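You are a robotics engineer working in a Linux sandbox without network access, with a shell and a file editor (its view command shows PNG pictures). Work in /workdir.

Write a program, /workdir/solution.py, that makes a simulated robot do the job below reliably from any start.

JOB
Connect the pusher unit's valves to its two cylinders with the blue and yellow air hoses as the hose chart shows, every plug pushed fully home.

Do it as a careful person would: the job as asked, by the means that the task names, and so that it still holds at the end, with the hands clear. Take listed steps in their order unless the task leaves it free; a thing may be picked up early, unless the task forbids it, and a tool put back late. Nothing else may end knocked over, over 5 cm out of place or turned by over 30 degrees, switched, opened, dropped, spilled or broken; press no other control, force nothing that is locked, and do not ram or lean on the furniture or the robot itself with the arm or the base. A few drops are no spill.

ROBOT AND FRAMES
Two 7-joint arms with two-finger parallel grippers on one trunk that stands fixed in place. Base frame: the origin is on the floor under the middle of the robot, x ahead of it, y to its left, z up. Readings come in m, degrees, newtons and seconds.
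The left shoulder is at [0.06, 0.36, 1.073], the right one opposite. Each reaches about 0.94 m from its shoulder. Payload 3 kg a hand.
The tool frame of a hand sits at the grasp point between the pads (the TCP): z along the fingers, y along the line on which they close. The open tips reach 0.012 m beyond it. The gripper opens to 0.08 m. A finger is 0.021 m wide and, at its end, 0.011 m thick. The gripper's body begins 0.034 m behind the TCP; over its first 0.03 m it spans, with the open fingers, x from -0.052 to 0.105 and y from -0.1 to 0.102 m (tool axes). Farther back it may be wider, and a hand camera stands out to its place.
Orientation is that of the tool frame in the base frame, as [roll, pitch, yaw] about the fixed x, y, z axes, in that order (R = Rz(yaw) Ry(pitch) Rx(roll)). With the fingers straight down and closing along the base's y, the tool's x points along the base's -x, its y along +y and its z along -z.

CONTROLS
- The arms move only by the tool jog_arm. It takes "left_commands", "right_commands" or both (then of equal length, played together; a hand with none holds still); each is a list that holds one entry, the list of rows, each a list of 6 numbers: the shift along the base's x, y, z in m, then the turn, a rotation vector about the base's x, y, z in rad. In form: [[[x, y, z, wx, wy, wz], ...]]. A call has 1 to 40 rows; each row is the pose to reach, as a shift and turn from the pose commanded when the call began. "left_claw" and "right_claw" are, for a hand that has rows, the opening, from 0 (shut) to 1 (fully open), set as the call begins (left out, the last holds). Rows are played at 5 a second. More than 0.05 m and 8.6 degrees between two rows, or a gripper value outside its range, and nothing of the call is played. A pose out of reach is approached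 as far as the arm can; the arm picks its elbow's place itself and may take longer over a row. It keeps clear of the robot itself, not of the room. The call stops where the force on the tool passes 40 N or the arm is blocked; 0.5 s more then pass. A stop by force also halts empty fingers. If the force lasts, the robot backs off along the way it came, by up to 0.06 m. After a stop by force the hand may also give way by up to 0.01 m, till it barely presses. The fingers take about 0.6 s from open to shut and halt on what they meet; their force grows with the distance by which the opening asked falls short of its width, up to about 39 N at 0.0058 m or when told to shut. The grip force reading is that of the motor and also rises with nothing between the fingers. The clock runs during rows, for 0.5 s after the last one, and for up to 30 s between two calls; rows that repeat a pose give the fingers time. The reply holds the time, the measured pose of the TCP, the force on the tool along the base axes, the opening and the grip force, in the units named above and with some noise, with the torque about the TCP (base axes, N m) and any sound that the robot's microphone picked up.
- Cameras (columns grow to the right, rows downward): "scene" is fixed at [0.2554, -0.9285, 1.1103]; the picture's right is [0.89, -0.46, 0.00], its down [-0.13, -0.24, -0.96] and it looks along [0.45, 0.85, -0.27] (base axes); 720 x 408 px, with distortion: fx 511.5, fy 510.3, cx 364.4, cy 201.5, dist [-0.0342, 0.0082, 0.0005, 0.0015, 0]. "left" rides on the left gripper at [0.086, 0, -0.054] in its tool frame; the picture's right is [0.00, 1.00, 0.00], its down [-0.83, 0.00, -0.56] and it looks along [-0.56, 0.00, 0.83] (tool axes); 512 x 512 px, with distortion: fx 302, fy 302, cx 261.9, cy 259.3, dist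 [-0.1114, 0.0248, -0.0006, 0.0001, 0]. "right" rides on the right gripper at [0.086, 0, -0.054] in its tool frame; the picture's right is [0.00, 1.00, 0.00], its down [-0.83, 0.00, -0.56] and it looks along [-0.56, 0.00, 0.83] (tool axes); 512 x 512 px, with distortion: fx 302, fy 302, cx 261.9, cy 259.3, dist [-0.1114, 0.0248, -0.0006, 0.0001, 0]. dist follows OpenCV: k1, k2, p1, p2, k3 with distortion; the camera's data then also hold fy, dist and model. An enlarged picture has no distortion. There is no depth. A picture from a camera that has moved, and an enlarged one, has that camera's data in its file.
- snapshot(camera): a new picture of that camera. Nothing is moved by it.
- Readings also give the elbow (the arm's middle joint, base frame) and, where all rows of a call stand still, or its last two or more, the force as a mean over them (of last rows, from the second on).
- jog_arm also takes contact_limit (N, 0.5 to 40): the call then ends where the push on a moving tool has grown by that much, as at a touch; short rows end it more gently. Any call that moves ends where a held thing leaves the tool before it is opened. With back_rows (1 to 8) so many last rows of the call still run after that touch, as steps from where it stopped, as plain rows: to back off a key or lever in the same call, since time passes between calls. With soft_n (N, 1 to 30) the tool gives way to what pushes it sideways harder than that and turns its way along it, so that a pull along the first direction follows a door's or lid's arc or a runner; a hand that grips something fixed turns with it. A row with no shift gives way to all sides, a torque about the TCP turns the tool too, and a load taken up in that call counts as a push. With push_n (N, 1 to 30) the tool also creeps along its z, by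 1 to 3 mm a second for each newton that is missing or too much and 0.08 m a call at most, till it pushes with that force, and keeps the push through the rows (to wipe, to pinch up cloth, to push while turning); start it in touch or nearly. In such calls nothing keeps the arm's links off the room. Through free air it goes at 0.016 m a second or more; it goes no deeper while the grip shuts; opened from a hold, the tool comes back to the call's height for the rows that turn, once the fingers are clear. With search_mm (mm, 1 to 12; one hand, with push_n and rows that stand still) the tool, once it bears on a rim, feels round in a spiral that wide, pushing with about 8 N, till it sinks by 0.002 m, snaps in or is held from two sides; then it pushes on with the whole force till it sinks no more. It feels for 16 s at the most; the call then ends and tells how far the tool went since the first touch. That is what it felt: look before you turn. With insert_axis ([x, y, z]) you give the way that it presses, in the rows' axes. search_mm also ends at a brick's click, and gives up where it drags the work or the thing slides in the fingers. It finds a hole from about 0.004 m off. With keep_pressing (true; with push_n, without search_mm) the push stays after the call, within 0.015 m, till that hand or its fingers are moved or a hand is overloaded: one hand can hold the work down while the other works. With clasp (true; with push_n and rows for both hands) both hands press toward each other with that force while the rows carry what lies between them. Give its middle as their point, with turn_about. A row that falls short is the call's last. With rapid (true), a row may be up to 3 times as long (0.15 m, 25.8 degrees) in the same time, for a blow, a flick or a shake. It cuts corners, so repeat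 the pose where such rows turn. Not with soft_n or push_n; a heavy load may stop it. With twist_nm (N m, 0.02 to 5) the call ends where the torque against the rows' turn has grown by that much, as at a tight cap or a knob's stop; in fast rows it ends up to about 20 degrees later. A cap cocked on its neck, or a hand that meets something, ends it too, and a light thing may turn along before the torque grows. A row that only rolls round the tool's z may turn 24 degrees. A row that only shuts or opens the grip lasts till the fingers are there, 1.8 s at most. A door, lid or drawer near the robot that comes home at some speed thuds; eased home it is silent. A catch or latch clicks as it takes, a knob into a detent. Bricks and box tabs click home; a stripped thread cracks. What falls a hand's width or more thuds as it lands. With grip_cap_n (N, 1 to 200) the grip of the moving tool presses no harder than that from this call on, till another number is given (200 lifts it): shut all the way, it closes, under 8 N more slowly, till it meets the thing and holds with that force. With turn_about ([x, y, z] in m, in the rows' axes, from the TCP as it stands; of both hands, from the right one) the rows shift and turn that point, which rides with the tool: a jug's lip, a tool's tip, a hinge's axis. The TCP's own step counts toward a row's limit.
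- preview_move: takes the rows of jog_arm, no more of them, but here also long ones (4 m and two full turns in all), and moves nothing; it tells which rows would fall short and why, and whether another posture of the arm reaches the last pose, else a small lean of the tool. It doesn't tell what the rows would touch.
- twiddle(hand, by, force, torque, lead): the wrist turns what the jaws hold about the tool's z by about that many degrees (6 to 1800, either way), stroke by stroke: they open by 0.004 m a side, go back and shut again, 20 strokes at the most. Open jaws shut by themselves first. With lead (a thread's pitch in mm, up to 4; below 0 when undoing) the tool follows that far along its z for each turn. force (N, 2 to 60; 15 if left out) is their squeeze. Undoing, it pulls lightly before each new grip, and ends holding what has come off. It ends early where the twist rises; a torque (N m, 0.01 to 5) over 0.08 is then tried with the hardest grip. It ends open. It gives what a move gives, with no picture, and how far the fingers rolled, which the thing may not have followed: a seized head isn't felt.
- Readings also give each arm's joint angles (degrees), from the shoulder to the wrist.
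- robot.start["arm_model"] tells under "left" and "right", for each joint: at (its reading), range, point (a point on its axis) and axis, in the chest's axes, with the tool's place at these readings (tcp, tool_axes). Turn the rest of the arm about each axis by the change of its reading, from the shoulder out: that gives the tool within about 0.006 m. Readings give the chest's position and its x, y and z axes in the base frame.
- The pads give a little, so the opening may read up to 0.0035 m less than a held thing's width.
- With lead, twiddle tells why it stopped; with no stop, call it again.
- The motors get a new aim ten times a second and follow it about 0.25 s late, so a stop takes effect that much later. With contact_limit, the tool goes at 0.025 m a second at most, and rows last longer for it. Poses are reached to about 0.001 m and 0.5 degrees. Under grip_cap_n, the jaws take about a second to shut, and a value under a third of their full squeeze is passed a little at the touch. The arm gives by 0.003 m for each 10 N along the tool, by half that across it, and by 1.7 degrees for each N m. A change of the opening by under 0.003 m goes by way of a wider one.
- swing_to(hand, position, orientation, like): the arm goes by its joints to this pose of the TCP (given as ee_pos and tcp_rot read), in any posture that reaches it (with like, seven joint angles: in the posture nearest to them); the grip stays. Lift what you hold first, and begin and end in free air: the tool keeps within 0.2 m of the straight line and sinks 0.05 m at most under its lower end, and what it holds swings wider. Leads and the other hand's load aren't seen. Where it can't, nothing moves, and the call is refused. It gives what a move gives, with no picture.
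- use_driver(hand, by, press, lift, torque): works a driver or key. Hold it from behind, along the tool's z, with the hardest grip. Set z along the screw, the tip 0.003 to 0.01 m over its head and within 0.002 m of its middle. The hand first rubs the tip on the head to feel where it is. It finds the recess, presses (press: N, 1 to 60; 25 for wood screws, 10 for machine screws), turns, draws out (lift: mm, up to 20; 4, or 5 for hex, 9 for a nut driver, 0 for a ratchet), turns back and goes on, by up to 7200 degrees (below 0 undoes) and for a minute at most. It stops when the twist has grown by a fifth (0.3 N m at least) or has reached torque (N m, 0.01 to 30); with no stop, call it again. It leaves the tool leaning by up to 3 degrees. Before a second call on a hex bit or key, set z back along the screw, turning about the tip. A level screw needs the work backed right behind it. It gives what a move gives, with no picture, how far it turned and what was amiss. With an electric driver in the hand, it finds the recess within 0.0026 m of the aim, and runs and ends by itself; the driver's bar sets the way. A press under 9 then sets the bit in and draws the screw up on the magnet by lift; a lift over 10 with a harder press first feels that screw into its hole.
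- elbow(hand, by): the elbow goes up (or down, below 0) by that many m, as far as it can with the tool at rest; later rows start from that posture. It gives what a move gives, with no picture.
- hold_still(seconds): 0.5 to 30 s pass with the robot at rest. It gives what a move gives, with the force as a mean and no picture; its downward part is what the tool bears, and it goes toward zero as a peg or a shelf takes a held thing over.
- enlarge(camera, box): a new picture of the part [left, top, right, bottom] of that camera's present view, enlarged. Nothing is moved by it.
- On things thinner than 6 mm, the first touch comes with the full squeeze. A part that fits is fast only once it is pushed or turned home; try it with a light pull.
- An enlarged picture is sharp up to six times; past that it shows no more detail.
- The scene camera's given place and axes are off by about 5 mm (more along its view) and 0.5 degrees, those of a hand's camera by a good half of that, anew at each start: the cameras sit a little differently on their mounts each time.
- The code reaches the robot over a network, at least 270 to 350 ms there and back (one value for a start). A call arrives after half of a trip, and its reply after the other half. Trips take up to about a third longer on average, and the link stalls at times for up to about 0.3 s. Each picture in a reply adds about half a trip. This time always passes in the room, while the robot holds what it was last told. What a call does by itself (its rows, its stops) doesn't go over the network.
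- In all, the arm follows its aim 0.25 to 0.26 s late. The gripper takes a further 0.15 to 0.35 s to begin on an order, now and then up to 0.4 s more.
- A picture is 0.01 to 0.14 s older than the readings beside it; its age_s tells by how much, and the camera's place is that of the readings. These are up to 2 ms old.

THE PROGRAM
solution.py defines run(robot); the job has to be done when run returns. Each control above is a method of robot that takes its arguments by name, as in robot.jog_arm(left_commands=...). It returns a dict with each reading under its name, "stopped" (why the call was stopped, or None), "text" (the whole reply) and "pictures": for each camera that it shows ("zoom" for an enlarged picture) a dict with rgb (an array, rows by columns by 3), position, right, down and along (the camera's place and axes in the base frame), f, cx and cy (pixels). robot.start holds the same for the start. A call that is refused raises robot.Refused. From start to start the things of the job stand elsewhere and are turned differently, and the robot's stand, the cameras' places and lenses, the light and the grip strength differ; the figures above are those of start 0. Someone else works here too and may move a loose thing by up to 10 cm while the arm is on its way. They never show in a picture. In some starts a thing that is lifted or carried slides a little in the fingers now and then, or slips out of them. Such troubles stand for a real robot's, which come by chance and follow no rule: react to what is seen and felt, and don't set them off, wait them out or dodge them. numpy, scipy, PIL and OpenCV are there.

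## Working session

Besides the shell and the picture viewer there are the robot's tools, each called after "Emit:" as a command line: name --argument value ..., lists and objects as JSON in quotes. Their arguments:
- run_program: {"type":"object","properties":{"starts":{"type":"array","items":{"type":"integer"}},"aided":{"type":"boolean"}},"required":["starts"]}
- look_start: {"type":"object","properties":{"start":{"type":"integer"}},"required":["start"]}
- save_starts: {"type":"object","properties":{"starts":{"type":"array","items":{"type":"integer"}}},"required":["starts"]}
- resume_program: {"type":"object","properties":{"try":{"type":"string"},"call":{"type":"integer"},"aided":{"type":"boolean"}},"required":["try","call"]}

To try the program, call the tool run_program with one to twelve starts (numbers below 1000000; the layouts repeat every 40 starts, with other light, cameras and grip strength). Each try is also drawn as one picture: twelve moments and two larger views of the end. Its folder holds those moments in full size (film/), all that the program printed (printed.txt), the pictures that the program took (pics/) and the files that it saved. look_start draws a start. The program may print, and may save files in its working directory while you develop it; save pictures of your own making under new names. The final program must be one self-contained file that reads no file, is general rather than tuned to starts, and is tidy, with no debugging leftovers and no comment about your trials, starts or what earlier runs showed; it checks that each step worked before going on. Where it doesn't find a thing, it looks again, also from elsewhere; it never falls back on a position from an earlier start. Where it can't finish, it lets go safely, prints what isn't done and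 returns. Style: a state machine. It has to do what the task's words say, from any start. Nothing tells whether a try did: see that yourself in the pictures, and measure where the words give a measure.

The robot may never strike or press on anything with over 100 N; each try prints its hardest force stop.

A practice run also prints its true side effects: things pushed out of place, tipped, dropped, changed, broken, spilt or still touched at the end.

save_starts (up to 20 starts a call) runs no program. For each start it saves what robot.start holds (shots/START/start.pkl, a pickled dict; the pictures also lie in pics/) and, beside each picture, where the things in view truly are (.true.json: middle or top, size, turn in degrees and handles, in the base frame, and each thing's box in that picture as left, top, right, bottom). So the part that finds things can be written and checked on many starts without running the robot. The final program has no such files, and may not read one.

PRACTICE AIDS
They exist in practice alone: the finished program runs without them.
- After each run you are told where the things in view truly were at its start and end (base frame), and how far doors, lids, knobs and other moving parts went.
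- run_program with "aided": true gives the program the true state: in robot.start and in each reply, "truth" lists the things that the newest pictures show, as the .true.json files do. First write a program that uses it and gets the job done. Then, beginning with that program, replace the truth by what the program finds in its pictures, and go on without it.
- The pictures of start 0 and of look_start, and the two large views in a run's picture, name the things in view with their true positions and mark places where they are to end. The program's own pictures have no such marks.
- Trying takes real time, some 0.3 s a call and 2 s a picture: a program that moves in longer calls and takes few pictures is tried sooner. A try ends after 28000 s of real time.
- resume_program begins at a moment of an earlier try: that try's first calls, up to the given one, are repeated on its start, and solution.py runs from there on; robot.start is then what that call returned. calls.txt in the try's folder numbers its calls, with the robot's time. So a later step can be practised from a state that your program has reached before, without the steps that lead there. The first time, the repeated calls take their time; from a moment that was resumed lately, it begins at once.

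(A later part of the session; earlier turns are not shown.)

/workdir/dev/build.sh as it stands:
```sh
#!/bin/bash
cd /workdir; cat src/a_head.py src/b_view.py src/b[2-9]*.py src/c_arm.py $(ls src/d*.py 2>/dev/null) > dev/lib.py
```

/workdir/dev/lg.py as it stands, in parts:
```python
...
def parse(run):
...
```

```bash
cd /workdir; cat src/d_job.py
```

```text
# ---------------------------------------------------------------- the job

PARKED = (0.48, 0.42, 1.48, 0, 45)              # the left hand, in the base frame
SEARCH_POSES = [(0.62, -0.15, 1.0, 0, 5), (0.55, -0.15, 1.08, 0, 5), (0.58, -0.32, 1.05, 0, 5),
                (0.58, 0.02, 1.05, 0, 5), (0.48, -0.15, 1.08, 0, 15)]
CALIBRATION_POSES = [(-0.08, 0.10, 0.10, 0, 28), (-0.09, 0.06, 0.11, -45, 12), (-0.09, -0.06, 0.11, 45, 12),
                     (-0.08, -0.10, 0.10, 0, 28), (-0.07, 0, 0.14, 0, -12)]
SURVEY_POSES = np.array([(-0.17, -0.22, 0.235, 0, 0), (-0.10, -0.08, 0.21, 0, -15),
                         (-0.10, 0.08, 0.21, 0, -15), (-0.17, 0.22, 0.235, 0, 0)])
FREE_POSE = (-0.17, -0.05, 0.28, 0, 0)          # with room all round for a change of posture
TRAVEL_HEIGHT = 0.11
LEAST_WIDTH = 0.0108            # the opening reads more than this while the fingers hold a barrel
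MOST_STEPS = 80
MOST_ATTEMPTS = 4               # at one port before the plug is let go


def port_grip(port):
    """The hand's pose for gripping a plug that sticks in this port."""
    return np.array([-0.024, PORTS[port][0], touch_height(TILT) - TABLE - BARREL_R, 0, TILT])


class Job:
    """The state machine: each state is a method that returns the next one, or None at the end."""

    def __init__(self, robot):
        self.robot = robot
        self.arm = Arm(robot, "right")
        self.rng = np.random.default_rng(0)
        self.search_poses = list(SEARCH_POSES)
        self.table_felt = False
        self.table_error = 0.0      # how much higher the table was felt than it is taken to be
        self.latched = set()        # ports whose plug has gone home and withstood a pull
        self.silent = set()         # those of them at which no snap was heard
        self.strained = set()       # those of them whose plug may have been drawn back a little since
        self.joined = set()         # ports whose hose has been followed all the way to the partner port
        self.setbacks = []          # steps that went wrong
        self.tidied = []            # the tidying steps since the last connection
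        self.steps = self.relooks = self.attempts = 0
        self.hoses, self.bench, self.step = [], None, None
        self.held = None            # the gripped plug, in the tool frame
        self.way = None             # the poses by which the held hose is lifted and laid out

    def run(self):
        state = self.prepare
        while state:
            state = state()

    # ---- looking

    def prepare(self):
        """Raises the left arm out of the right one's way."""
        left = Arm(self.robot, "left")
        for _ in range(3):
            if left.move(PARKED):
                break
        return self.find_unit if left.pose[1] > PARKED[1] - 0.1 else self.finish

    def find_unit(self):
        arm = self.arm
        arm.work = IDENTITY
        if not self.search_poses:
            return self.finish
        arm.move(self.search_poses.pop(0), **arm.claw(0.08))
        unit = find_port_row(arm.look())
        if unit is None or np.linalg.norm(unit.p - arm.frame.p) > 0.45:
            return self.find_unit
        arm.work = unit
        return self.calibrate

    def calibrate(self):
        """Measures the unit's place and the camera's mounting from several close views of the port rings."""
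        arm, sightings = self.arm, []
        for pose in CALIBRATION_POSES:
            arm.move(pose, rest=2)
            view = arm.look()
            sightings += [(view, name, ring_middle(view, IDENTITY, name)) for name in PORTS]
        sightings = [sighting for sighting in sightings if sighting[2] is not None]
        if len(sightings) < 14:
            return self.find_unit
        unit, error, miss = calibrate(sightings, IDENTITY)
        if miss > 0.6:
            return self.find_unit
        arm.work, arm.camera_error = arm.work @ unit, error
        return self.survey

    def survey(self):
        """Looks over the whole table, from other places each time it has to look again."""
        arm, views = self.arm, []
        scatter = self.rng.uniform(-1, 1, SURVEY_POSES.shape) * [0.03, 0.04, 0.02, 15, 0]
        for pose in (SURVEY_POSES + scatter * (self.relooks > 0))[::1 if arm.pose[1] < 0 else -1]:
            arm.move(pose, **arm.claw(0.08))
            views.append(arm.look())
        self.bench = Bench(views, arm.work.inner(SHOULDER_PLACE), filled_ports(views))
        self.hoses = find_hoses(views, self.bench)
        finished = [hose for hose in self.hoses if all(hose.ports)]
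        self.joined = {port for hose in finished for port in hose.ports if port in self.joined or not hose.doubtful}
        whole = len(self.hoses) == len(CHART) and self.latched <= self.bench.filled
        traced = all(all(hose.plugs) for hose in self.hoses) and len(self.joined) == 2 * len(finished)
        if self.relooks < (3 if not whole else 1 if not traced else 0):
            self.relooks += 1
            return self.survey
        if "pop" in arm.heard and self.latched <= self.bench.filled:
            self.strained |= self.latched       # some plug has come unlatched without leaving its port
        self.latched &= self.bench.filled
        self.relooks, arm.heard = 0, ""
        return self.unwind if arm.wound_up else self.plan

    def unwind(self):
        self.arm.move(FREE_POSE)
        self.arm.swing(PLAIN_POSTURE)
        return self.plan

    def plan(self):
        """A plug that sticks in a port unlatched comes first; strained ones are pushed home again at the end."""
        self.steps += 1
        self.attempts = 0
        ports = {port for hose in self.hoses for port in hose.ports}
        home = self.latched - self.strained if ports <= self.latched else self.latched
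        if ports <= home or self.steps > MOST_STEPS:
            return self.finish
        for hose in self.hoses:
            for port, node in zip(hose.ports, GRIP_NODES):
                if port and port not in home:
                    self.step = Step("reseat", hose, node, port_grip(port), tail_grip(PARTNER[port], LANES[5]), port)
                    return self.approach
        self.step = Planner(self.bench, self.hoses, self.setbacks, self.tidied, self.rng).choose()
        if self.step is None:
            self.relooks = 1
            return self.survey
        self.tidied = [] if self.step.kind == "connect" else self.tidied + [self.step]
        return self.approach

    # ---- taking hold

    def approach(self):
        """Hovers over the grip, checks that the hose still lies there and comes down close to it."""
        arm, step = self.arm, self.step
        hover = at_height(step.grip, step.grip[2] + 0.05)
        if not (arm.move(at_height(hover, TRAVEL_HEIGHT), **arm.claw(0.0 if step.kind == "rake" else GAP), rest=0)
                and arm.move(hover, rest=2, step=0.02)):
            return self.set_back
        if step.kind == "connect":
            seen = step.hose.plugs[GRIP_NODES.index(step.node)]
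            view = arm.look_at(seen.along(-0.012), 0.035)
            lying = Plug(seen.colour, np.r_[seen.front[:2], TABLE + BARREL_R], seen.heading)
            plug = fit_plug([view], lying, (0.003, 0.002, 0, 5, 0), band=0.002)
            if plug.quality < 0.45 or np.linalg.norm(plug.front - lying.front) > 0.009:
                return self.set_back
            step.grip = table_poses(plug.along(-GRIP_BACK), step.grip[3] + wrap(plug.heading - step.grip[3]), TILT)
            step.goal = step.grip.copy()
            if self.bench.hand_margin(step.grip) < -0.004:
                return self.set_back
        elif not still_there(arm.look(), step.hose, step.node):
            return self.set_back
        if not arm.settle(at_height(step.grip, step.grip[2] + 0.017), contact_limit=6):
            return self.set_back
        if step.kind == "reseat":
            return self.grip if arm.settle(step.grip, contact_limit=5) else self.set_back
        on_table = step.grip[2] < touch_height(step.grip[4]) + 0.002 and not step.wipe
        return self.feel_table if on_table and not self.table_felt else self.descend

    def feel_table(self):
        """Lowers the fingers till they touch the table, which has to be about where it is expected."""
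        arm, grip = self.arm, self.step.grip
        heights = grip[2] + np.linspace(0.005, -0.005, 16)
        arm.move(*(at_height(grip, z) for z in heights), step=0.003, contact_limit=4)
        error = arm.pose[2] - grip[2]
        if abs(error) > 0.0022:
            return self.set_back
        self.table_felt, self.table_error = True, error
        return self.descend

    def descend(self):
        """Brings the fingers down round the hose, to just above what it lies on."""
        arm, step = self.arm, self.step
        low = step.grip[2] + self.table_error + (SKIM if step.kind == "rake" else 0.0008)
        heights = [z for z in low + np.linspace(0.004, 0.001, 4) if z < arm.pose[2]] + [low]
        arm.move(*(at_height(step.grip, z) for z in heights), step=0.002, contact_limit=4)
        if not arm.reply["stopped"] and arm.pose[2] > low + 0.0012:
            arm.move(at_height(step.grip, low), step=0.0006, contact_limit=4)
        if step.wipe and arm.pose[2] < low + 0.008:
            return self.wipe
        if arm.pose[2] > low + 0.0018:
            return self.set_back
        return self.rake if step.kind == "rake" else self.grip

    def grip(self):
        arm, step = self.arm, self.step
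        on_plug = step.node in GRIP_NODES
        arm.set_opening(0.0 if on_plug else 0.001)
        if not (0.002 if step.kind == "shift" else LEAST_WIDTH) < arm.width < (0.0145 if on_plug else 0.0065):
            return self.set_back
        if step.kind == "shift":
            return self.shift
        height = 0.0 if step.kind == "reseat" else TABLE + BARREL_R
        front = np.r_[arm.pose[:2], height] + GRIP_BACK * direction(arm.pose[3])
        self.held = Plug(step.hose.colour, front, arm.pose[3]).moved(arm.frame.inverse())
        return self.push if step.kind == "reseat" else self.lift if self.hose_is_loose() else self.carry

    def haul(self, *poses, **options):
        """Moves a hose. If it is held back on the way, it may have tugged at the plugs that are in."""
        arrived = self.arm.move(*poses, **options)
        if "force" in (self.arm.reply["stopped"] or ""):
            self.strained |= self.latched
        return arrived

    def lead(self, goal, lowest):
        """Carries what is held over to the goal, as low as the things on the way allow."""
        start = self.arm.pose
        for z in np.arange(lowest, 0.075, 0.005):
            way = np.linspace(at_height(start, z), at_height(goal, z), 30)
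            if self.bench.hand_margin(way).min() > 0:
                break
        return self.haul(way[0], way[-1], step=0.015, rest=0, contact_limit=10)

    # ---- tidying

    def wipe(self):
        """Rolls the tube out from under the fingertips, so that they can come down behind it."""
        arm, step = self.arm, self.step
        back = np.r_[-0.002 * direction(step.grip[3]), 0, 0]
        arm.play([arm.pose + k * back for k in range(1, 16)], push_n=3)
        step.wipe = False
        above = at_height(step.grip, step.grip[2] + 0.017)
        if arm.move(at_height(arm.pose, above[2] + 0.006), step=0.01, rest=0) and arm.settle(above, contact_limit=6):
            return self.descend
        return self.set_back

    def rake(self):
        goal = at_height(self.step.goal, self.step.goal[2] + self.table_error + SKIM)
        return self.release if self.haul(goal, step=0.01, contact_limit=8) else self.set_back

    def shift(self):
        if not self.lead(self.step.goal, TABLE + 0.035):
            self.setbacks.append(self.step)
        return self.set_down

    def set_down(self):
        """Lowers what is held till it meets the table or whatever lies there."""
        pose = self.arm.pose
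        if self.arm.width > 0.002:
            low = self.step.goal[2] + self.table_error + 0.002
            self.arm.move(at_height(pose, low + 0.003), at_height(pose, low + 0.0015), at_height(pose, low),
                          step=0.004, contact_limit=4)
        return self.release

    # ---- connecting

    def pose_for(self, front):
        """The hand pose that holds the plug level, facing the unit, with its front at this place."""
        plug = self.held.moved(hand_frame((0, 0, 0, 0, TILT)))
        tilt = np.clip(TILT - plug.pitch, TILT - 5, TILT + 9)
        plug = self.held.moved(hand_frame((0, 0, 0, 0, tilt)))
        return np.r_[front - plug.along(STEM) + [STEM, 0, 0], 0, tilt]

    def hose_is_loose(self):
        return PARTNER[self.step.port] not in self.bench.filled

    def lift(self):
        """Lifts the hose by its plug till it hangs free, unless something holds it down."""
        arm, step = self.arm, self.step
        self.way = laying_way(arm.pose, step.port, step.lane)
        step.goal = at_height(arm.pose, touch_height(TILT))
        self.haul(*self.way[:2], step=0.015, contact_limit=8)
        if arm.width < 0.002:
            return self.set_back
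        if arm.reply["stopped"]:
            self.setbacks.append(step)
            return self.shift
        return self.lay_out

    def lay_out(self):
        """Brings the hanging hose over its lane and lays it down there, the tail first. The tail may bounce
        as it meets the table, so it is lowered slowly till it stands."""
        arm = self.arm
        for poses, step in ((self.way[2:5], 0.012), (self.way[5:6], 0.0006), (self.way[6:], 0.014)):
            if arm.width > LEAST_WIDTH:
                arm.move(*poses, step=step, rest=0)
        return self.carry if arm.width > LEAST_WIDTH and self.attempts < MOST_ATTEMPTS else self.set_down

    def carry(self):
        lined_up = self.pose_for(port_place(self.step.port) - [STANDOFF, 0, 0])
        return self.inspect if self.lead(lined_up, 0.035) else self.take_back

    def inspect(self):
        """Looks how the plug sits between the fingers now."""
        arm = self.arm
        if not arm.move(self.pose_for(port_place(self.step.port) + [-0.028, 0, 0.012]), step=0.01, contact_limit=8):
            return self.take_back
        expected = self.held.moved(arm.frame)
        view = arm.look_at(expected.along(-0.014), 0.02, hide_hand=False)
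        plug = fit_held_plug(view, expected)
        self.held = plug.moved(arm.frame.inverse())
        standard = self.held.moved(hand_frame((0, 0, 0, 0, TILT)))
        if plug.quality < 0.35 or abs(standard.pitch) > 12 or standard.front[0] < 0.0145 or arm.width < LEAST_WIDTH:
            return self.take_back
        return self.line_up

    def line_up(self):
        self.attempts += 1
        before_port = self.pose_for(port_place(self.step.port) - [STEM + 0.009, 0, 0])
        return self.push if self.arm.settle(before_port, contact_limit=5) else self.withdraw

    def push(self):
        """Pushes the plug in till it snaps; failing that, feels for the way in and pushes harder."""
        arm = self.arm
        arm.heard = ""
        arm.move(self.pose_for(port_place(self.step.port) + [0.009, 0, 0]), step=0.0012, contact_limit=17)
        if arm.width < LEAST_WIDTH:
            return self.set_back
        if "snap" not in arm.heard:
            arm.play([arm.pose] * 2, push_n=24, search_mm=4, insert_axis=arm.work.R[:, 0].tolist())
        return self.test_hold

    def test_hold(self):
        """A plug that is home has snapped in, now or before, and withstands a light pull."""
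        arm, port = self.arm, self.step.port
        home, was_latched = arm.pose, port in self.latched
        self.latched.discard(port)
        arm.move(home - [0.014, 0, 0, 0, 0], step=0.0008, contact_limit=5)
        sounds, arm.heard = arm.heard, ""
        if arm.width < LEAST_WIDTH:
            return self.set_back
        if not arm.reply["stopped"] or home[0] - arm.pose[0] > 0.003:
            return self.withdraw
        if "snap" in sounds and "pop" not in sounds.rpartition("snap")[2]:
            self.silent.discard(port)
        elif not was_latched:
            if self.attempts < MOST_ATTEMPTS:
                return self.regrip
            self.silent.add(port)
        self.latched.add(port)
        self.strained.discard(port)
        return self.release

    def regrip(self):
        """Takes a new hold of a plug that sticks short of home, so that the fingers don't cant it."""
        arm, step = self.arm, self.step
        self.attempts += 1
        step.kind, step.grip = "reseat", port_grip(step.port)
        arm.set_opening(GAP)
        return self.grip if arm.settle(step.grip, contact_limit=5) else self.set_back

    def withdraw(self):
        """Draws a plug that has not gone home back from its port."""
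        arm = self.arm
        if not arm.move(np.r_[-0.028 - GRIP_BACK, arm.pose[1:]], step=0.002, contact_limit=8):
            return self.set_back
        return self.inspect if self.attempts < MOST_ATTEMPTS else self.take_back

    def take_back(self):
        """Gives the port up for now. A loose hose is laid out again: pushed back, it would bow over the edge."""
        self.setbacks.append(self.step)
        self.attempts = MOST_ATTEMPTS
        if self.arm.width < 0.002:
            return self.release
        return self.lift if self.hose_is_loose() else self.shift

    # ---- letting go

    def set_back(self):
        self.setbacks.append(self.step)
        return self.release

    def release(self):
        arm = self.arm
        if self.step.kind != "rake" and arm.width < GAP - 0.003:
            arm.set_opening(GAP)
        pose = arm.pose
        if self.step.kind == "rake":
            pose[:3] += 0.01 * direction(pose[3], 35)
        arm.move(pose, at_height(pose, max(pose[2], TRAVEL_HEIGHT)), step=0.015, rest=0)
        return self.survey

    def finish(self):
        for valve, cylinder in CHART:
            if not {valve, cylinder} <= self.latched:
                print(f"Not done: the hose from {valve} to {cylinder}.")
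            elif not {valve, cylinder} <= self.joined - self.silent - self.strained:
                print(f"Plugged in, but not confirmed: the hose from {valve} to {cylinder}.")
            else:
                print(f"Done: {valve} to {cylinder}.")


def run(robot):
    Job(robot).run()
```

```bash
cd /workdir; sed -n 36p runs/044_start112/log.txt; echo; grep -h -A1 "^feel_table" runs/04[04]_start*/log.txt | grep play | cut -c1-400 | sed 's/.*play/play/' | awk '{print}' | cut -c1-330; ls runs/044_start112; sed -n 20,32p runs/044_start112/calls.txt | cut -c1-400
```

```text
   play 26 21 -> [-0.089, 0.1869, -0.0251] [5.0, 20.0] at [-0.0897, 0.1872, -0.0211] [5.1, 20.2] w 0.0006 q (32, 54, -3, 89, -18, 18, 42) F [-0.1, 0.5, -0.7] {'contact_limit': 4} t 69.0 stopped in row 20 (right hand): the force on the tool passed its limit at 40 N (the readings are fro 

play 28 21 -> [-0.0416, 0.1506, -0.0245] [-6.6, 27.0] at [-0.0424, 0.1511, -0.0198] [-6.7, 27.2] w 0.0 F [-0.2, 0.1, -0.2] {'contact_limit': 4} t 62.4 stopped in row 17 (right hand): the force on the tool changed by as much as was asked; the commanded 
play 28 20 -> [-0.041, 0.1007, -0.0245] [-7.2, 27.0] at [-0.0409, 0.1012, -0.0207] [-6.9, 27.0] w 0.0 F [0.9, -0.1, 0.6] {'contact_limit': 4} t 62.6 stopped in row 19 (right hand): the force on the tool changed by as much as was asked; the commanded 
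play 27 20 -> [-0.2225, -0.1984, -0.0251] [-91.2, 20.0] at [-0.2224, -0.1984, -0.0206] [-91.4, 19.9] w 0.0215 F [-0.2, 0.1, -0.6] {'contact_limit': 4} t 57.4 stopped in row 13 (right hand): the force on the tool changed by as much as was asked; the commanded 
play 48 21 -> [-0.1868, -0.3105, -0.0251] [-104.4, 20.0] at [-0.1869, -0.309, -0.0214] [-104.5, 19.9] w 0.0223 F [-0.2, 0.1, 0.2] {'contact_limit': 4} t 124.8 stopped in row 18 (right hand): the force on the tool changed by as much as was asked; the commanded 
play 28 20 -> [-0.1247, 0.1608, -0.028] [-91.6, 0.0] at [-0.1254, 0.1607, -0.024] [-91.6, -0.1] w 0.0217 F [0.2, -0.2, 0.4] {'contact_limit': 4} t 65.5 stopped in row 18 (right hand): the force on the tool changed by as much as was asked; the commanded 
play 27 20 -> [-0.0401, 0.0674, -0.0245] [1.9, 27.0] at [-0.0414, 0.0672, -0.0209] [1.7, 26.9] w 0.0 F [0.4, 0.1, -0.1] {'contact_limit': 4} t 60.7 stopped in row 17 (right hand): the force on the tool changed by as much as was asked; the commanded 
play 28 20 -> [-0.0434, 0.1489, -0.0245] [1.2, 27.0] at [-0.0435, 0.1484, -0.0197] [1.2, 26.9] w 0.0 F [-0.5, -0.4, 1.0] {'contact_limit': 4} t 61.7 stopped in row 17 (right hand): the force on the tool changed by as much as was asked; the commanded 
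play 27 20 -> [-0.2041, -0.2617, -0.0251] [-96.0, 20.0] at [-0.2039, -0.2611, -0.0199] [-96.0, 20.3] w 0.0217 F [-0.3, 0.3, 0.2] {'contact_limit': 4} t 59.0 stopped in row 15 (right hand): the force on the tool changed by as much as was asked; the commanded 
play 28 21 -> [-0.201, -0.0854, -0.0251] [-91.3, 20.0] at [-0.2015, -0.0872, -0.0198] [-91.2, 20.0] w 0.0225 F [-0.2, -0.1, 0.7] {'contact_limit': 4} t 59.6 stopped in row 15 (right hand): the force on the tool changed by as much as was asked; the commanded 
play 28 21 -> [-0.064, -0.1563, -0.0251] [3.0, 20.0] at [-0.0644, -0.156, -0.0204] [3.1, 20.0] w 0.0 F [-0.8, -0.3, 1.1] {'contact_limit': 4} t 60.0 stopped in row 18 (right hand): the force on the tool changed by as much as was asked; the commanded 
play 70 20 -> [-0.1975, 0.2967, -0.0251] [86.8, 20.0] at [-0.1991, 0.2961, -0.0211] [86.6, 19.9] w 0.0225 F [0.7, 0.4, 0.3] {'contact_limit': 4} t 174.6 stopped in row 17 (right hand): the force on the tool changed by as much as was asked; the commanded 
play 26 20 -> [-0.1403, -0.123, -0.0251] [75.3, 20.0] at [-0.1405, -0.1227, -0.0205] [75.0, 20.0] w 0.0219 F [-0.7, -0.4, -0.9] {'contact_limit': 4} t 63.4 stopped in row 16 (right hand): the force on the tool changed by as much as was asked; the commanded 
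play 28 20 -> [-0.199, 0.0876, -0.0251] [87.4, 20.0] at [-0.1988, 0.088, -0.0207] [87.6, 19.9] w 0.0219 q (1, 45, 26, 115, -1, 15, -67) F [-0.3, 0.4, -0.2] {'contact_limit': 4} t 70.5 stopped in row 17 (right hand): the force on the tool changed by as much as was asked; the commanded 
play 28 21 -> [-0.0186, 0.1132, -0.0245] [0.9, 27.0] at [-0.0187, 0.1129, -0.0206] [1.1, 26.9] w 0.0 q (29, 62, -5, 76, -22, 18, 46) F [-0.6, 0.2, -0.7] {'contact_limit': 4} t 67.4 stopped in row 18 (right hand): the force on the tool changed by as much as was asked; the commanded 
play 27 20 -> [-0.0327, -0.0339, -0.0245] [0.3, 27.0] at [-0.0315, -0.0334, -0.0203] [0.3, 26.9] w 0.0 q (14, 51, -5, 100, -22, 2, 34) F [-0.2, 0.0, 0.3] {'contact_limit': 4} t 72.3 stopped in row 17 (right hand): the force on the tool changed by as much as was asked; the commanded 
play 28 21 -> [-0.1733, 0.1786, -0.0251] [82.1, 20.0] at [-0.1725, 0.178, -0.0211] [81.9, 20.0] w 0.0219 q (8, 54, 27, 99, -14, 19, -45) F [-0.8, 0.0, 0.5] {'contact_limit': 4} t 63.6 stopped in row 18 (right hand): the force on the tool changed by as much as was asked; the commanded 
play 26 21 -> [-0.089, 0.1869, -0.0251] [5.0, 20.0] at [-0.0897, 0.1872, -0.0211] [5.1, 20.2] w 0.0006 q (32, 54, -3, 89, -18, 18, 42) F [-0.1, 0.5, -0.7] {'contact_limit': 4} t 69.0 stopped in row 20 (right hand): the force on the tool passed its limit at 40 N (the readings are fro 
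play 26 20 -> [-0.0691, -0.1838, -0.0251] [-1.1, 20.0] at [-0.07, -0.1824, -0.0204] [-0.8, 20.1] w 0.0 q (0, 45, 0, 111, -4, 3, 4) F [0.8, 1.5, -0.1] {'contact_limit': 4} t 67.2 stopped in row 16 (right hand): the force on the tool changed by as much as was asked; the commanded 
play 27 21 -> [-0.1759, 0.2099, -0.0251] [83.0, 20.0] at [-0.1762, 0.2101, -0.02] [83.1, 19.9] w 0.0216 q (4, 53, 29, 102, -17, 18, -46) F [0.2, -0.8, -0.3] {'contact_limit': 4} t 66.1 stopped in row 15 (right hand): the force on the tool changed by as much as was asked; the commanded 
play 28 20 -> [-0.0531, -0.2246, -0.0245] [35.6, 27.0] at [-0.0524, -0.2253, -0.0197] [36.1, 26.8] w 0.0 q (-26, 50, 23, 105, 15, 8, -65) F [0.2, 0.6, -0.2] {'contact_limit': 4} t 68.2 stopped in row 15 (right hand): the force on the tool changed by as much as was asked; the commanded 
play 26 20 -> [-0.1197, 0.2784, -0.0251] [98.5, 20.0] at [-0.1193, 0.2787, -0.0204] [98.6, 20.1] w 0.022 q (12, 67, 30, 71, -13, 39, -64) F [0.9, 0.7, 0.3] {'contact_limit': 4} t 65.2 stopped in row 17 (right hand): the force on the tool changed by as much as was asked; the commanded 
play 26 20 -> [-0.0404, 0.0805, -0.0245] [0.0, 27.0] at [-0.0407, 0.0797, -0.02] [-0.1, 27.4] w 0.0 q (28, 54, -10, 93, -21, 7, 45) F [-0.2, 0.0, -0.5] {'contact_limit': 4} t 70.7 stopped in row 17 (right hand): the force on the tool changed by as much as was asked; the commanded 
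play 28 20 -> [-0.1942, 0.255, -0.0251] [77.5, 20.0] at [-0.1949, 0.2545, -0.0214] [77.2, 20.2] w 0.0225 q (17, 51, 20, 101, -5, 15, -43) F [-0.1, 0.6, -0.2] {'contact_limit': 4} t 68.5 stopped in row 18 (right hand): the force on the tool changed by as much as was asked; the commanded 
play 44 20 -> [-0.1885, -0.3577, -0.0251] [-99.5, 20.0] at [-0.1879, -0.3572, -0.0208] [-99.7, 20.1] w 0.0222 q (17, 39, -26, 121, -8, 24, 104) F [0.2, 1.1, -0.6] {'contact_limit': 4} t 125.2 stopped in row 16 (right hand): the force on the tool changed by as much as was asked; the commanded 
calls.txt
film
film.png
log.pkl
log.txt
pics
printed.txt
solution.py
20 35.5 s jog_arm
21 36.0 s snapshot
22 58.5 s jog_arm
23 61.0 s jog_arm
24 61.4 s snapshot
25 64.2 s jog_arm
26 69.0 s jog_arm
27 70.4 s jog_arm
28 72.7 s jog_arm
29 75.7 s jog_arm
30 77.6 s jog_arm
31 77.9 s snapshot
32 80.1 s jog_arm
```

```bash
cd /workdir; cat dev/hook.py; cat src/a_head.py
```

```text
import pickle as _pk, time as _tm
_np=lambda a,d=4: np.round(np.asarray(a,float),d).tolist()
_LOG=[]; _SHORT=[]; _N=[0]
def _say(*a):
    with open('log.txt','a') as f: print(*a,file=f)
_play=Arm.play
def _play2(self,rows,**o):
    r=_play(self,rows,**o); rp=self.reply; _N[0]+=1
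    _say('   play',_N[0],len(rows),'->',_np(rows[-1][:3]),_np(rows[-1][3:],1),'at',_np(self.pose[:3]),_np(self.pose[3:],1),'w',self.width,'q',tuple(int(x) for x in rp[self.side+'_joint angles']),'F',rp[self.side+'_wrist_force'],o,'t',rp['clock'],(rp['stopped'] or '')[:100],rp.get('heard',''))
    return r
Arm.play=_play2
_view=Arm.view; _VIEWS=[]
def _view2(self,picture,hide_hand=True):
    v=_view(self,picture,hide_hand); _N[0]+=1; _VIEWS.append(dict(K=v.K,dist=v.dist,cam=(v.camera.p,v.camera.R),tool=(v.tool.p,v.tool.R),width=self.width,hide=hide_hand,gains=self.gains)); _say('   view',len(_VIEWS)-1,'call',_N[0]); return v
Arm.view=_view2
_fit=fit_plug
def fit_plug(views,plug,*a,**k):
    r=_fit(views,plug,*a,**k)
    if len(views)==1:
        _say('   fit: d',_np(1000*plug.frame.inner(r.front),1),'tip',_np(1000*(plug.frame.inner(r.along(STEM))-[STEM,0,0]),1),'dh %.1f dp %.1f q %.2f'%(wrap(r.heading-plug.heading),r.pitch-plug.pitch,r.quality))
        _LOG.append(('fit',len(_VIEWS)-1,vars(plug).copy(),vars(r).copy()))
    return r
_fith=fit_held_plug
def fit_held_plug(view,plug):
    r=_fith(view,plug)
    _say('   held: d',_np(1000*plug.frame.inner(r.front),1),'tip',_np(1000*(plug.frame.inner(r.along(STEM))-[STEM,0,0]),1),'dp %.1f q %.2f'%(r.pitch-plug.pitch,r.quality))
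    _LOG.append(('fit',len(_VIEWS)-1,vars(plug).copy(),vars(r).copy()))
    return r
MOST_STEPS=45
def _hd(h): return dict(plugs=[p and vars(p).copy() for p in h.plugs],path=h.path,cost=h.cost,doubtful=h.doubtful,burdens=list(h.burdens))
def _run(self):
    state=self.prepare; t0=_tm.time()
    try:
        while state:
            name=state.__name__; _say(name,'(call %d)'%_N[0]); c=_tm.process_time(); nxt=state()
            if name=='unwind': _SHORT.append(' UNWIND')
            if name=='calibrate': _say('   unit',_np(self.arm.work.p),_np(self.arm.camera_error.p))
            if name=='survey':
                _say('   hoses',[(h.colour,h.ports,int(h.cost),h.doubtful,all(h.plugs)) for h in self.hoses],'cpu %.1f'%(_tm.process_time()-c))
                _LOG.append(('survey',len(_VIEWS),[_hd(h) for h in self.hoses],set(self.latched)))
                if nxt==self.survey: _SHORT.append('?')
            if name=='plan' and nxt==self.approach:
                s=self.step; _say('   step',s.kind,s.hose.colour,s.hose.ports,s.node,_np(s.grip,3),s.goal is not None and _np(s.goal,3),s.port,'%.2f'%s.worth,'cpu %.1f'%(_tm.process_time()-c))
                _LOG.append(('step',s.kind+'L'*(s.kind=='connect' and self.hose_is_loose()),[i for i,h in enumerate(self.hoses) if h is s.hose][0],s.node,s.grip.copy(),None if s.port else s.goal,s.port,s.worth))
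                _SHORT.append(' '+('tpTP'[(s.node in (2,32))+2*bool(s.hose.ports[0])] if s.kind=='shift' else 'wipe' if s.wipe else s.kind if s.kind!='connect' else s.port.replace('pusher ','').replace(' ','')))
            if nxt and nxt.__name__ in('set_back','take_back','withdraw','regrip') : _SHORT.append('[%s>%s]'%(name,nxt.__name__[:4]))
            state=nxt
    finally:
        _pk.dump((_LOG,_VIEWS),open('log.pkl','wb'))
        print(''.join(_SHORT),'| real %.0f'%(_tm.time()-t0))
Job.run=_run

INJECT=False
if INJECT:
    _insp=Job.inspect; _K=[0]
    def _inspect(self):
        nxt=_insp(self)
        if nxt==self.line_up and self.attempts==0:
            k=_K[0]; _K[0]+=1
            dy,dz,dp=[(3,0,0),(0,0,0),(-1.7,0,0),(0,2.8,0),(0,0,6),(0,-1.7,0),(0,0,-6),(-2.5,-2.5,0)][k%8]
            self.held=Plug(self.held.colour,self.held.front,self.held.heading,self.held.pitch).moved(self.arm.frame)
            p=self.held; tip=p.along(STEM)+[0,dy/1000,dz/1000]; p.pitch+=dp; p.front=tip-STEM*direction(p.heading,p.pitch)
            self.held=p.moved(self.arm.frame.inverse()); _say('   inject',dy,dz,dp)
        return nxt
    _inspect.__name__='inspect'; Job.inspect=_inspect
"""Connects the pusher unit's valves to its cylinders with the four air hoses.

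The right arm does the work and its hand camera does the looking; the left arm
stands aside. All planning is done in the unit's own frame, which is found from
the eight coloured port rings: the origin is in the middle of the row of ports,
x points into the ports, y along the row to the left, z up.
"""
from contextlib import suppress
from copy import copy
from dataclasses import dataclass
from functools import lru_cache
from itertools import combinations, permutations

import cv2
import numpy as np
from scipy.ndimage import minimum_filter1d
from scipy.optimize import least_squares
from scipy.spatial import cKDTree
from scipy.spatial.transform import Rotation

BLUE, YELLOW = 0, 1

# The unit's ports: place along the row (m) and colour.
PORTS = {
    "pusher 1 BACK": (0.205, YELLOW), "pusher 1 OUT": (0.115, BLUE),
    "1A": (0.054, BLUE), "1B": (0.018, YELLOW), "2A": (-0.018, BLUE), "2B": (-0.054, YELLOW),
    "pusher 2 OUT": (-0.115, BLUE), "pusher 2 BACK": (-0.205, YELLOW),
}
# The hose chart: from valve to cylinder.
CHART = [("1A", "pusher 1 OUT"), ("1B", "pusher 1 BACK"), ("2A", "pusher 2 OUT"), ("2B", "pusher 2 BACK")]
VALVES = [valve for valve, _ in CHART]
PARTNER = {a: b for pair in CHART for a, b in (pair, pair[::-1])}

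TABLE = -0.035                  # the table top in the unit's frame
RING_R = 0.0085
BARREL_R, BARREL, SHOULDER, NECK_R, STEM = 0.007, 0.030, 0.024, 0.0045, 0.013
TUBE_R, TUBE = 0.0025, 0.342    # the tube runs from one barrel's back to the other's
SHOULDER_PLACE = np.array([0.06, -0.36, 1.073])     # of the right arm, in the base frame


# ---------------------------------------------------------------- geometry

def turn(axis, degrees):
    return Rotation.from_euler(axis, degrees, degrees=True).as_matrix()


def hand_axes(yaw, tilt=0.0):
    """Tool axes with the fingers down and tipped forward by tilt, the camera behind them."""
    return np.stack([-direction(yaw, tilt), direction(yaw + 90.0, 0.0 * tilt), direction(yaw, tilt - 90.0)], -1)


def direction(heading, pitch=0.0):
    h, p = np.broadcast_arrays(np.radians(heading), np.radians(pitch))
    return np.stack([np.cos(p) * np.cos(h), np.cos(p) * np.sin(h), np.sin(p)], -1)


def wrap(degrees):
    return (degrees + 180.0) % 360.0 - 180.0


def box_corners(x, y, z):
    return np.array([[a, b, c] for a in x for b in y for c in z], float)


def port_place(name):
    return np.array([0.0, PORTS[name][0], 0.0])


@dataclass
class Frame:
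    """A place and axes, given in an outer frame."""
    p: np.ndarray
    R: np.ndarray

    def outer(self, points):
        return points @ self.R.T + self.p

    def inner(self, points):
        return (points - self.p) @ self.R

    def __matmul__(self, other):
        return Frame(self.outer(other.p), self.R @ other.R)

    def inverse(self):
        return Frame(-self.p @ self.R, self.R.T)


IDENTITY = Frame(np.zeros(3), np.eye(3))


def tool_frame(reply, side="right"):
    return Frame(np.array(reply[side + "_ee_pos"], float), turn("xyz", reply[side + "_tcp_rot"]))


def camera_frame(picture):
    u, _, vt = np.linalg.svd(np.array([picture["right"], picture["down"], picture["along"]], float).T)
    return Frame(np.array(picture["position"], float), u @ vt)
```

```bash
cd /workdir; bash dev/build.sh; cp dev/lib.py solution.py; wc -l solution.py; awk 'length>120' solution.py | wc -l; python -m pyflakes solution.py 2>&1 | head; python -m pycodestyle --max-line-length=120 solution.py 2>&1 | head; grep -n -i -E "open\(|pickle|truth|print\(|debug|trial|earlier|runs?/|TODO|start [0-9]" solution.py; grep -n -B3 -A2 "^# -----" solution.py | cut -c1-110; python -c "import solution; print(solution.run)"
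```

```text
1733 solution.py
0
python3.13: No module named pyflakes
python3.13: No module named pycodestyle
311:    """For each trial pose near the plug's: how much more colour lies just inside its outline than just outside."""
328:def fit_plug(views, plug, spread, band=0.003, rounds=7, trials=160):
335:        noise = rng.standard_normal((trials // 2, 5)) @ root
341:        elite = steps[np.argsort(-contrast)[:trials // 8]]
458:    fits = [fit_plug(views, guess, (0.002, 0.0012, 0.002, 5, 4), rounds=6, trials=128) for guess in guesses]
772:    held and goals have one entry for each trial: the node's index and its new place. anchored: the first plug is
1092:    def search(self, try_out, trials, spread):
1093:        """The steps that come of these trials, and of more trials scattered round the best of them."""
1094:        trials, steps = try_out(trials, 300)
1097:        best = trials[np.argsort([-step.worth for step in steps])[:8]]
1098:        trials = np.tile(best, (100, 1))
1099:        return steps + try_out(trials + spread * self.rng.standard_normal(trials.shape), 120)[1]
1120:        """Ways to carry a plug or a piece of tube of hose k to another place. A trial is a hold and a move.
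1126:        def try_out(trials, count):
1127:            nodes, grips = hold_nodes[trials[:, 0].astype(int)], hold_grips[trials[:, 0].astype(int)]
1128:            places = grips[:, :2] + trials[:, 1:]
1130:                    & (np.linalg.norm(trials[:, 1:], axis=1) > 0.015))
1134:            trials, nodes, grips, places = (values[good][:count] for values in (trials, nodes, grips, places))
1135:            if not len(trials):
1136:                return trials, []
1157:            return trials[good], [step for step, usable in zip(steps, good) if usable]
1166:        """Ways to sweep what lies before the shut fingers toward the robot. A trial is a hose, its node,
1170:        def try_out(trials, count):
1171:            k, nodes = trials[:, 0].astype(int), np.clip(trials[:, 1], 4, NODES - 5).astype(int)
1172:            beyond, yaws, lengths = trials[:, 2:].T
1185:            trials, k, nodes, grips, goals, lengths, risk, tight = (
1186:                values[good][:count] for values in (trials, k, nodes, grips, goals, lengths, risk, tight))
1187:            if not len(trials):
1188:                return trials, []
1205:            return trials, steps
1725:                print(f"Not done: the hose from {valve} to {cylinder}.")
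1727:                print(f"Plugged in, but not confirmed: the hose from {valve} to {cylinder}.")
1729:                print(f"Done: {valve} to {cylinder}.")
38-SHOULDER_PLACE = np.array([0.06, -0.36, 1.073])     # of the right arm, in the base frame
39-
40-
41:# ---------------------------------------------------------------- geometry
42-
43-def turn(axis, degrees):
--
97-    return Frame(np.array(picture["position"], float), u @ vt)
98-
99-
100:# ---------------------------------------------------------------- pictures
101-
102-class View:
--
179-    return np.array([cast, 1.0, 1.0 / cast])
180-
181-
182:# ---------------------------------------------------------------- finding the unit
183-
184-def round_spots(view):
--
265-    return frames(fit.x) + (np.median(np.abs(fit.fun[:-6])),)
266-
267-
268:# ---------------------------------------------------------------- finding plugs
269-
270-@dataclass
--
465-    return plugs
466-
467-
468:# ---------------------------------------------------------------- following hoses
469-
470-# A hose is described by evenly spaced nodes. The first four and the last four lie on the plugs.
--
659-    return not seen.any() or np.mean(colour > 0.5) > 0.6
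660-
661-
662:# ---------------------------------------------------------------- the bench and the hand
663-
664-# The unit as boxes: x range, y range and top.
--
745-        return np.minimum.reduce([room, reach, twist / 1500])
746-
747-
748:# ---------------------------------------------------------------- choosing the next step
749-
750-SLACK_LENGTH = 0.17             # the length over which the table's friction outweighs the tube's stiffnes
--
1222-        return tidy if tidy.worth > needed else connect
1223-
1224-
1225:# ---------------------------------------------------------------- the arm
1226-
1227-MOST_ROWS = 34                  # of one call, leaving a few for a hand that has to straighten up first
--
1345-        return self.view(self.listen(self.robot.enlarge(camera=self.side, box=box))["pictures"]["zoom"], 
1346-
1347-
1348:# ---------------------------------------------------------------- the job
1349-
1350-PARKED = (0.48, 0.42, 1.48, 0, 45)              # the left hand, in the base frame
<function run at 0x7fe6711723e0>
```

```bash
cd /workdir; python - <<'E'
import ast,re
src=open('solution.py').read(); t=ast.parse(src)
names=[]
for n in ast.walk(t):
    if isinstance(n,(ast.FunctionDef,ast.ClassDef)): names.append(n.name)
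for n in t.body:
    if isinstance(n,ast.Assign):
        for x in ast.walk(n.targets[0]):
            if isinstance(x,ast.Name): names.append(x.id)
    if isinstance(n,(ast.Import,ast.ImportFrom)):
        names+= [a.asname or a.name for a in n.names]
print([n for n in names if len(re.findall(r'\b'+n+r'\b',src))<2])
E
```

```text
['__matmul__']
```

```bash
cd /workdir; grep -n -i -w -E "samples?|draws?|drafts?" src/*.py | cut -c1-170
```

```text
src/b2_hoses.py:49:        seen = sample(view.clear, view.project(plug.frame.outer(points))) > 0.99
src/b2_hoses.py:57:            total += (sample(mask, pixels - offset) - sample(mask, pixels + offset)).sum(1)
src/b2_hoses.py:99:        inner, outer = (sample(rgb, pixels + side * 0.0004 * scale ** 0.5 * inward) for side in (-1, 1))
src/b2_hoses.py:101:        coloured = sample(view.masks[plug.colour], pixels - 0.0012 * inward)
src/b2_hoses.py:166:        seen = np.array([sample(view.clear, view.project(barrel)) for view in views])
src/b2_hoses.py:167:        coloured = np.array([sample(view.masks[colour], view.project(barrel)) for view in views])
src/b2_hoses.py:316:            covered = [np.mean([sample(view.masks[1 - colour] - view.masks[colour], view.project(piece)).max()
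src/b2_hoses.py:390:    seen = sample(view.clear, pixels) > 0.5
src/b2_hoses.py:392:    colour = sample(cv2.dilate(view.masks[hose.colour], np.ones((slack, slack))), pixels[seen])
src/b3_bench.py:53:        green = np.max([sample(view.greenness(), view.project(points)) for view in views], 0)
src/b_view.py:62:def sample(image, pixels):
src/b_view.py:146:        if sample(view.clear, found + lines).min() < 0.5:
src/b_view.py:148:        inside = sample(view.masks[PORTS[name][1]], found + lines)
src/d_job.py:347:        """Draws a plug that has not gone home back from its port."""
```

```bash
cd /workdir; grep -n -w -E "options?|drafts?" src/b*.py | cut -c1-150; sed -i -E 's/\btrials\b/drafts/g; s/\btrial\b/draft/g' src/*.py; sed -i 's/For each draft pose near/For each pose near/' src/b2_hoses.py; diff -r src_043 src | grep '^>' | cut -c1-135; bash dev/build.sh; cp dev/lib.py solution.py; awk 'length>120' solution.py | wc -l; python -c "import solution"; grep -n -i trial solution.py; cp -r src src_final; md5sum solution.py
```

```text
src/b2_hoses.py:341:def explanations(options):
src/b2_hoses.py:344:    choices = [(hose.cost + 55, [hose]) for hose in options]
src/b2_hoses.py:345:    for a, b in combinations(options, 2):
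src/b2_hoses.py:357:    options = possible_hoses(volume, plugs, filled)
src/b2_hoses.py:358:    if sum(all(hose.plugs) for hose in explanations(options)[0][1]) < 2:
src/b2_hoses.py:360:        for hose in options:
src/b2_hoses.py:364:            options += possible_hoses(volume.without(mate), [plug for plug in plugs if not mate.has(plug)], filled)
src/b2_hoses.py:365:    choices = explanations(options)
>     """For each pose near the plug's: how much more colour lies just inside its outline than just outside."""
> def fit_plug(views, plug, spread, band=0.003, rounds=7, drafts=160):
>         noise = rng.standard_normal((drafts // 2, 5)) @ root
>         elite = steps[np.argsort(-contrast)[:drafts // 8]]
>     fits = [fit_plug(views, guess, (0.002, 0.0012, 0.002, 5, 4), rounds=6, drafts=128) for guess in guesses]
>     held and goals have one entry for each draft: the node's index and its new place. anchored: the first plug is
>     def search(self, try_out, drafts, spread):
>         """The steps that come of these drafts, and of more drafts scattered round the best of them."""
>         drafts, steps = try_out(drafts, 300)
>         best = drafts[np.argsort([-step.worth for step in steps])[:8]]
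>         drafts = np.tile(best, (100, 1))
>         return steps + try_out(drafts + spread * self.rng.standard_normal(drafts.shape), 120)[1]
>         """Ways to carry a plug or a piece of tube of hose k to another place. A draft is a hold and a move.
>         def try_out(drafts, count):
>             nodes, grips = hold_nodes[drafts[:, 0].astype(int)], hold_grips[drafts[:, 0].astype(int)]
>             places = grips[:, :2] + drafts[:, 1:]
>                     & (np.linalg.norm(drafts[:, 1:], axis=1) > 0.015))
>             drafts, nodes, grips, places = (values[good][:count] for values in (drafts, nodes, grips, places))
>             if not len(drafts):
>                 return drafts, []
>             return drafts[good], [step for step, usable in zip(steps, good) if usable]
>         """Ways to sweep what lies before the shut fingers toward the robot. A draft is a hose, its node,
>         def try_out(drafts, count):
>             k, nodes = drafts[:, 0].astype(int), np.clip(drafts[:, 1], 4, NODES - 5).astype(int)
>             beyond, yaws, lengths = drafts[:, 2:].T
>             drafts, k, nodes, grips, goals, lengths, risk, tight = (
>                 values[good][:count] for values in (drafts, k, nodes, grips, goals, lengths, risk, tight))
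>             if not len(drafts):
>                 return drafts, []
>             return drafts, steps
0
d6b1fc4819db5182d66a10d1f4d17ecc  solution.py
```

```bash
cd /workdir; grep -n -w -E "candidates?|population" src/*.py | cut -c1-150; sed -i -E 's/\bdrafts\b/population/g' src/b2_hoses.py; sed -i -E 's/\bdrafts\b/candidates/g; s/\bdraft\b/candidate/g' src/b4_plan.py; awk 'length>120{print FILENAME":"FNR": "$0}' src/*.py; grep -n -A3 "for each candidate\|A candidate is" src/b4_plan.py
```

```text
27:    held and goals have one entry for each candidate: the node's index and its new place. anchored: the first plug is
28-    in a port. aloft: so many nodes are lifted on either side of the held one.
29-    """
30-    index, links = np.arange(NODES), np.arange(NODES - 1)
--
375:        """Ways to carry a plug or a piece of tube of hose k to another place. A candidate is a hold and a move.
376-        The hand turns as the hose would by itself, since a hose that is turned by force swings far. The tail of a
377-        hose that is plugged in has to end well to one side, or it springs out over the table's edge."""
378-        line, seated = self.layout[k], self.ports[k][0]
--
421:        """Ways to sweep what lies before the shut fingers toward the robot. A candidate is a hose, its node,
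422-        how far beyond that the fingers come down, their yaw and the length of the sweep."""
423-        traced = np.array([NODES if all(hose.plugs) else len(hose.path) // 2 for hose in self.hoses])
424-
```

```bash
cd /workdir; bash dev/build.sh; cp dev/lib.py solution.py; awk 'length>120' solution.py | wc -l; python -c "import solution"; rm -rf src_final; cp -r src src_final; cp solution.py solution_final_a.py; md5sum solution.py; python - <<'E'
import ast,glob
old=''.join(open('src_043/'+f).read() for f in ['a_head.py','b_view.py','b2_hoses.py','b3_bench.py','b4_plan.py','c_arm.py','d_job.py'])
new=open('solution.py').read()
a,b=list(ast.walk(ast.parse(old))),list(ast.walk(ast.parse(new)))
print(len(a),len(b),all(type(x) is type(y) for x,y in zip(a,b)))
print({(getattr(x,'id',None) or getattr(x,'arg',None),getattr(y,'id',None) or getattr(y,'arg',None)) for x,y in zip(a,b) if (getattr(x,'id',0),getattr(x,'arg',0))!=(getattr(y,'id',0),getattr(y,'arg',0))})
E
```

```text
0
41efceda1fcec618857b85a7f77269b4  solution.py
24837 24837 True
{('trials', 'population'), ('trials', 'candidates')}
```

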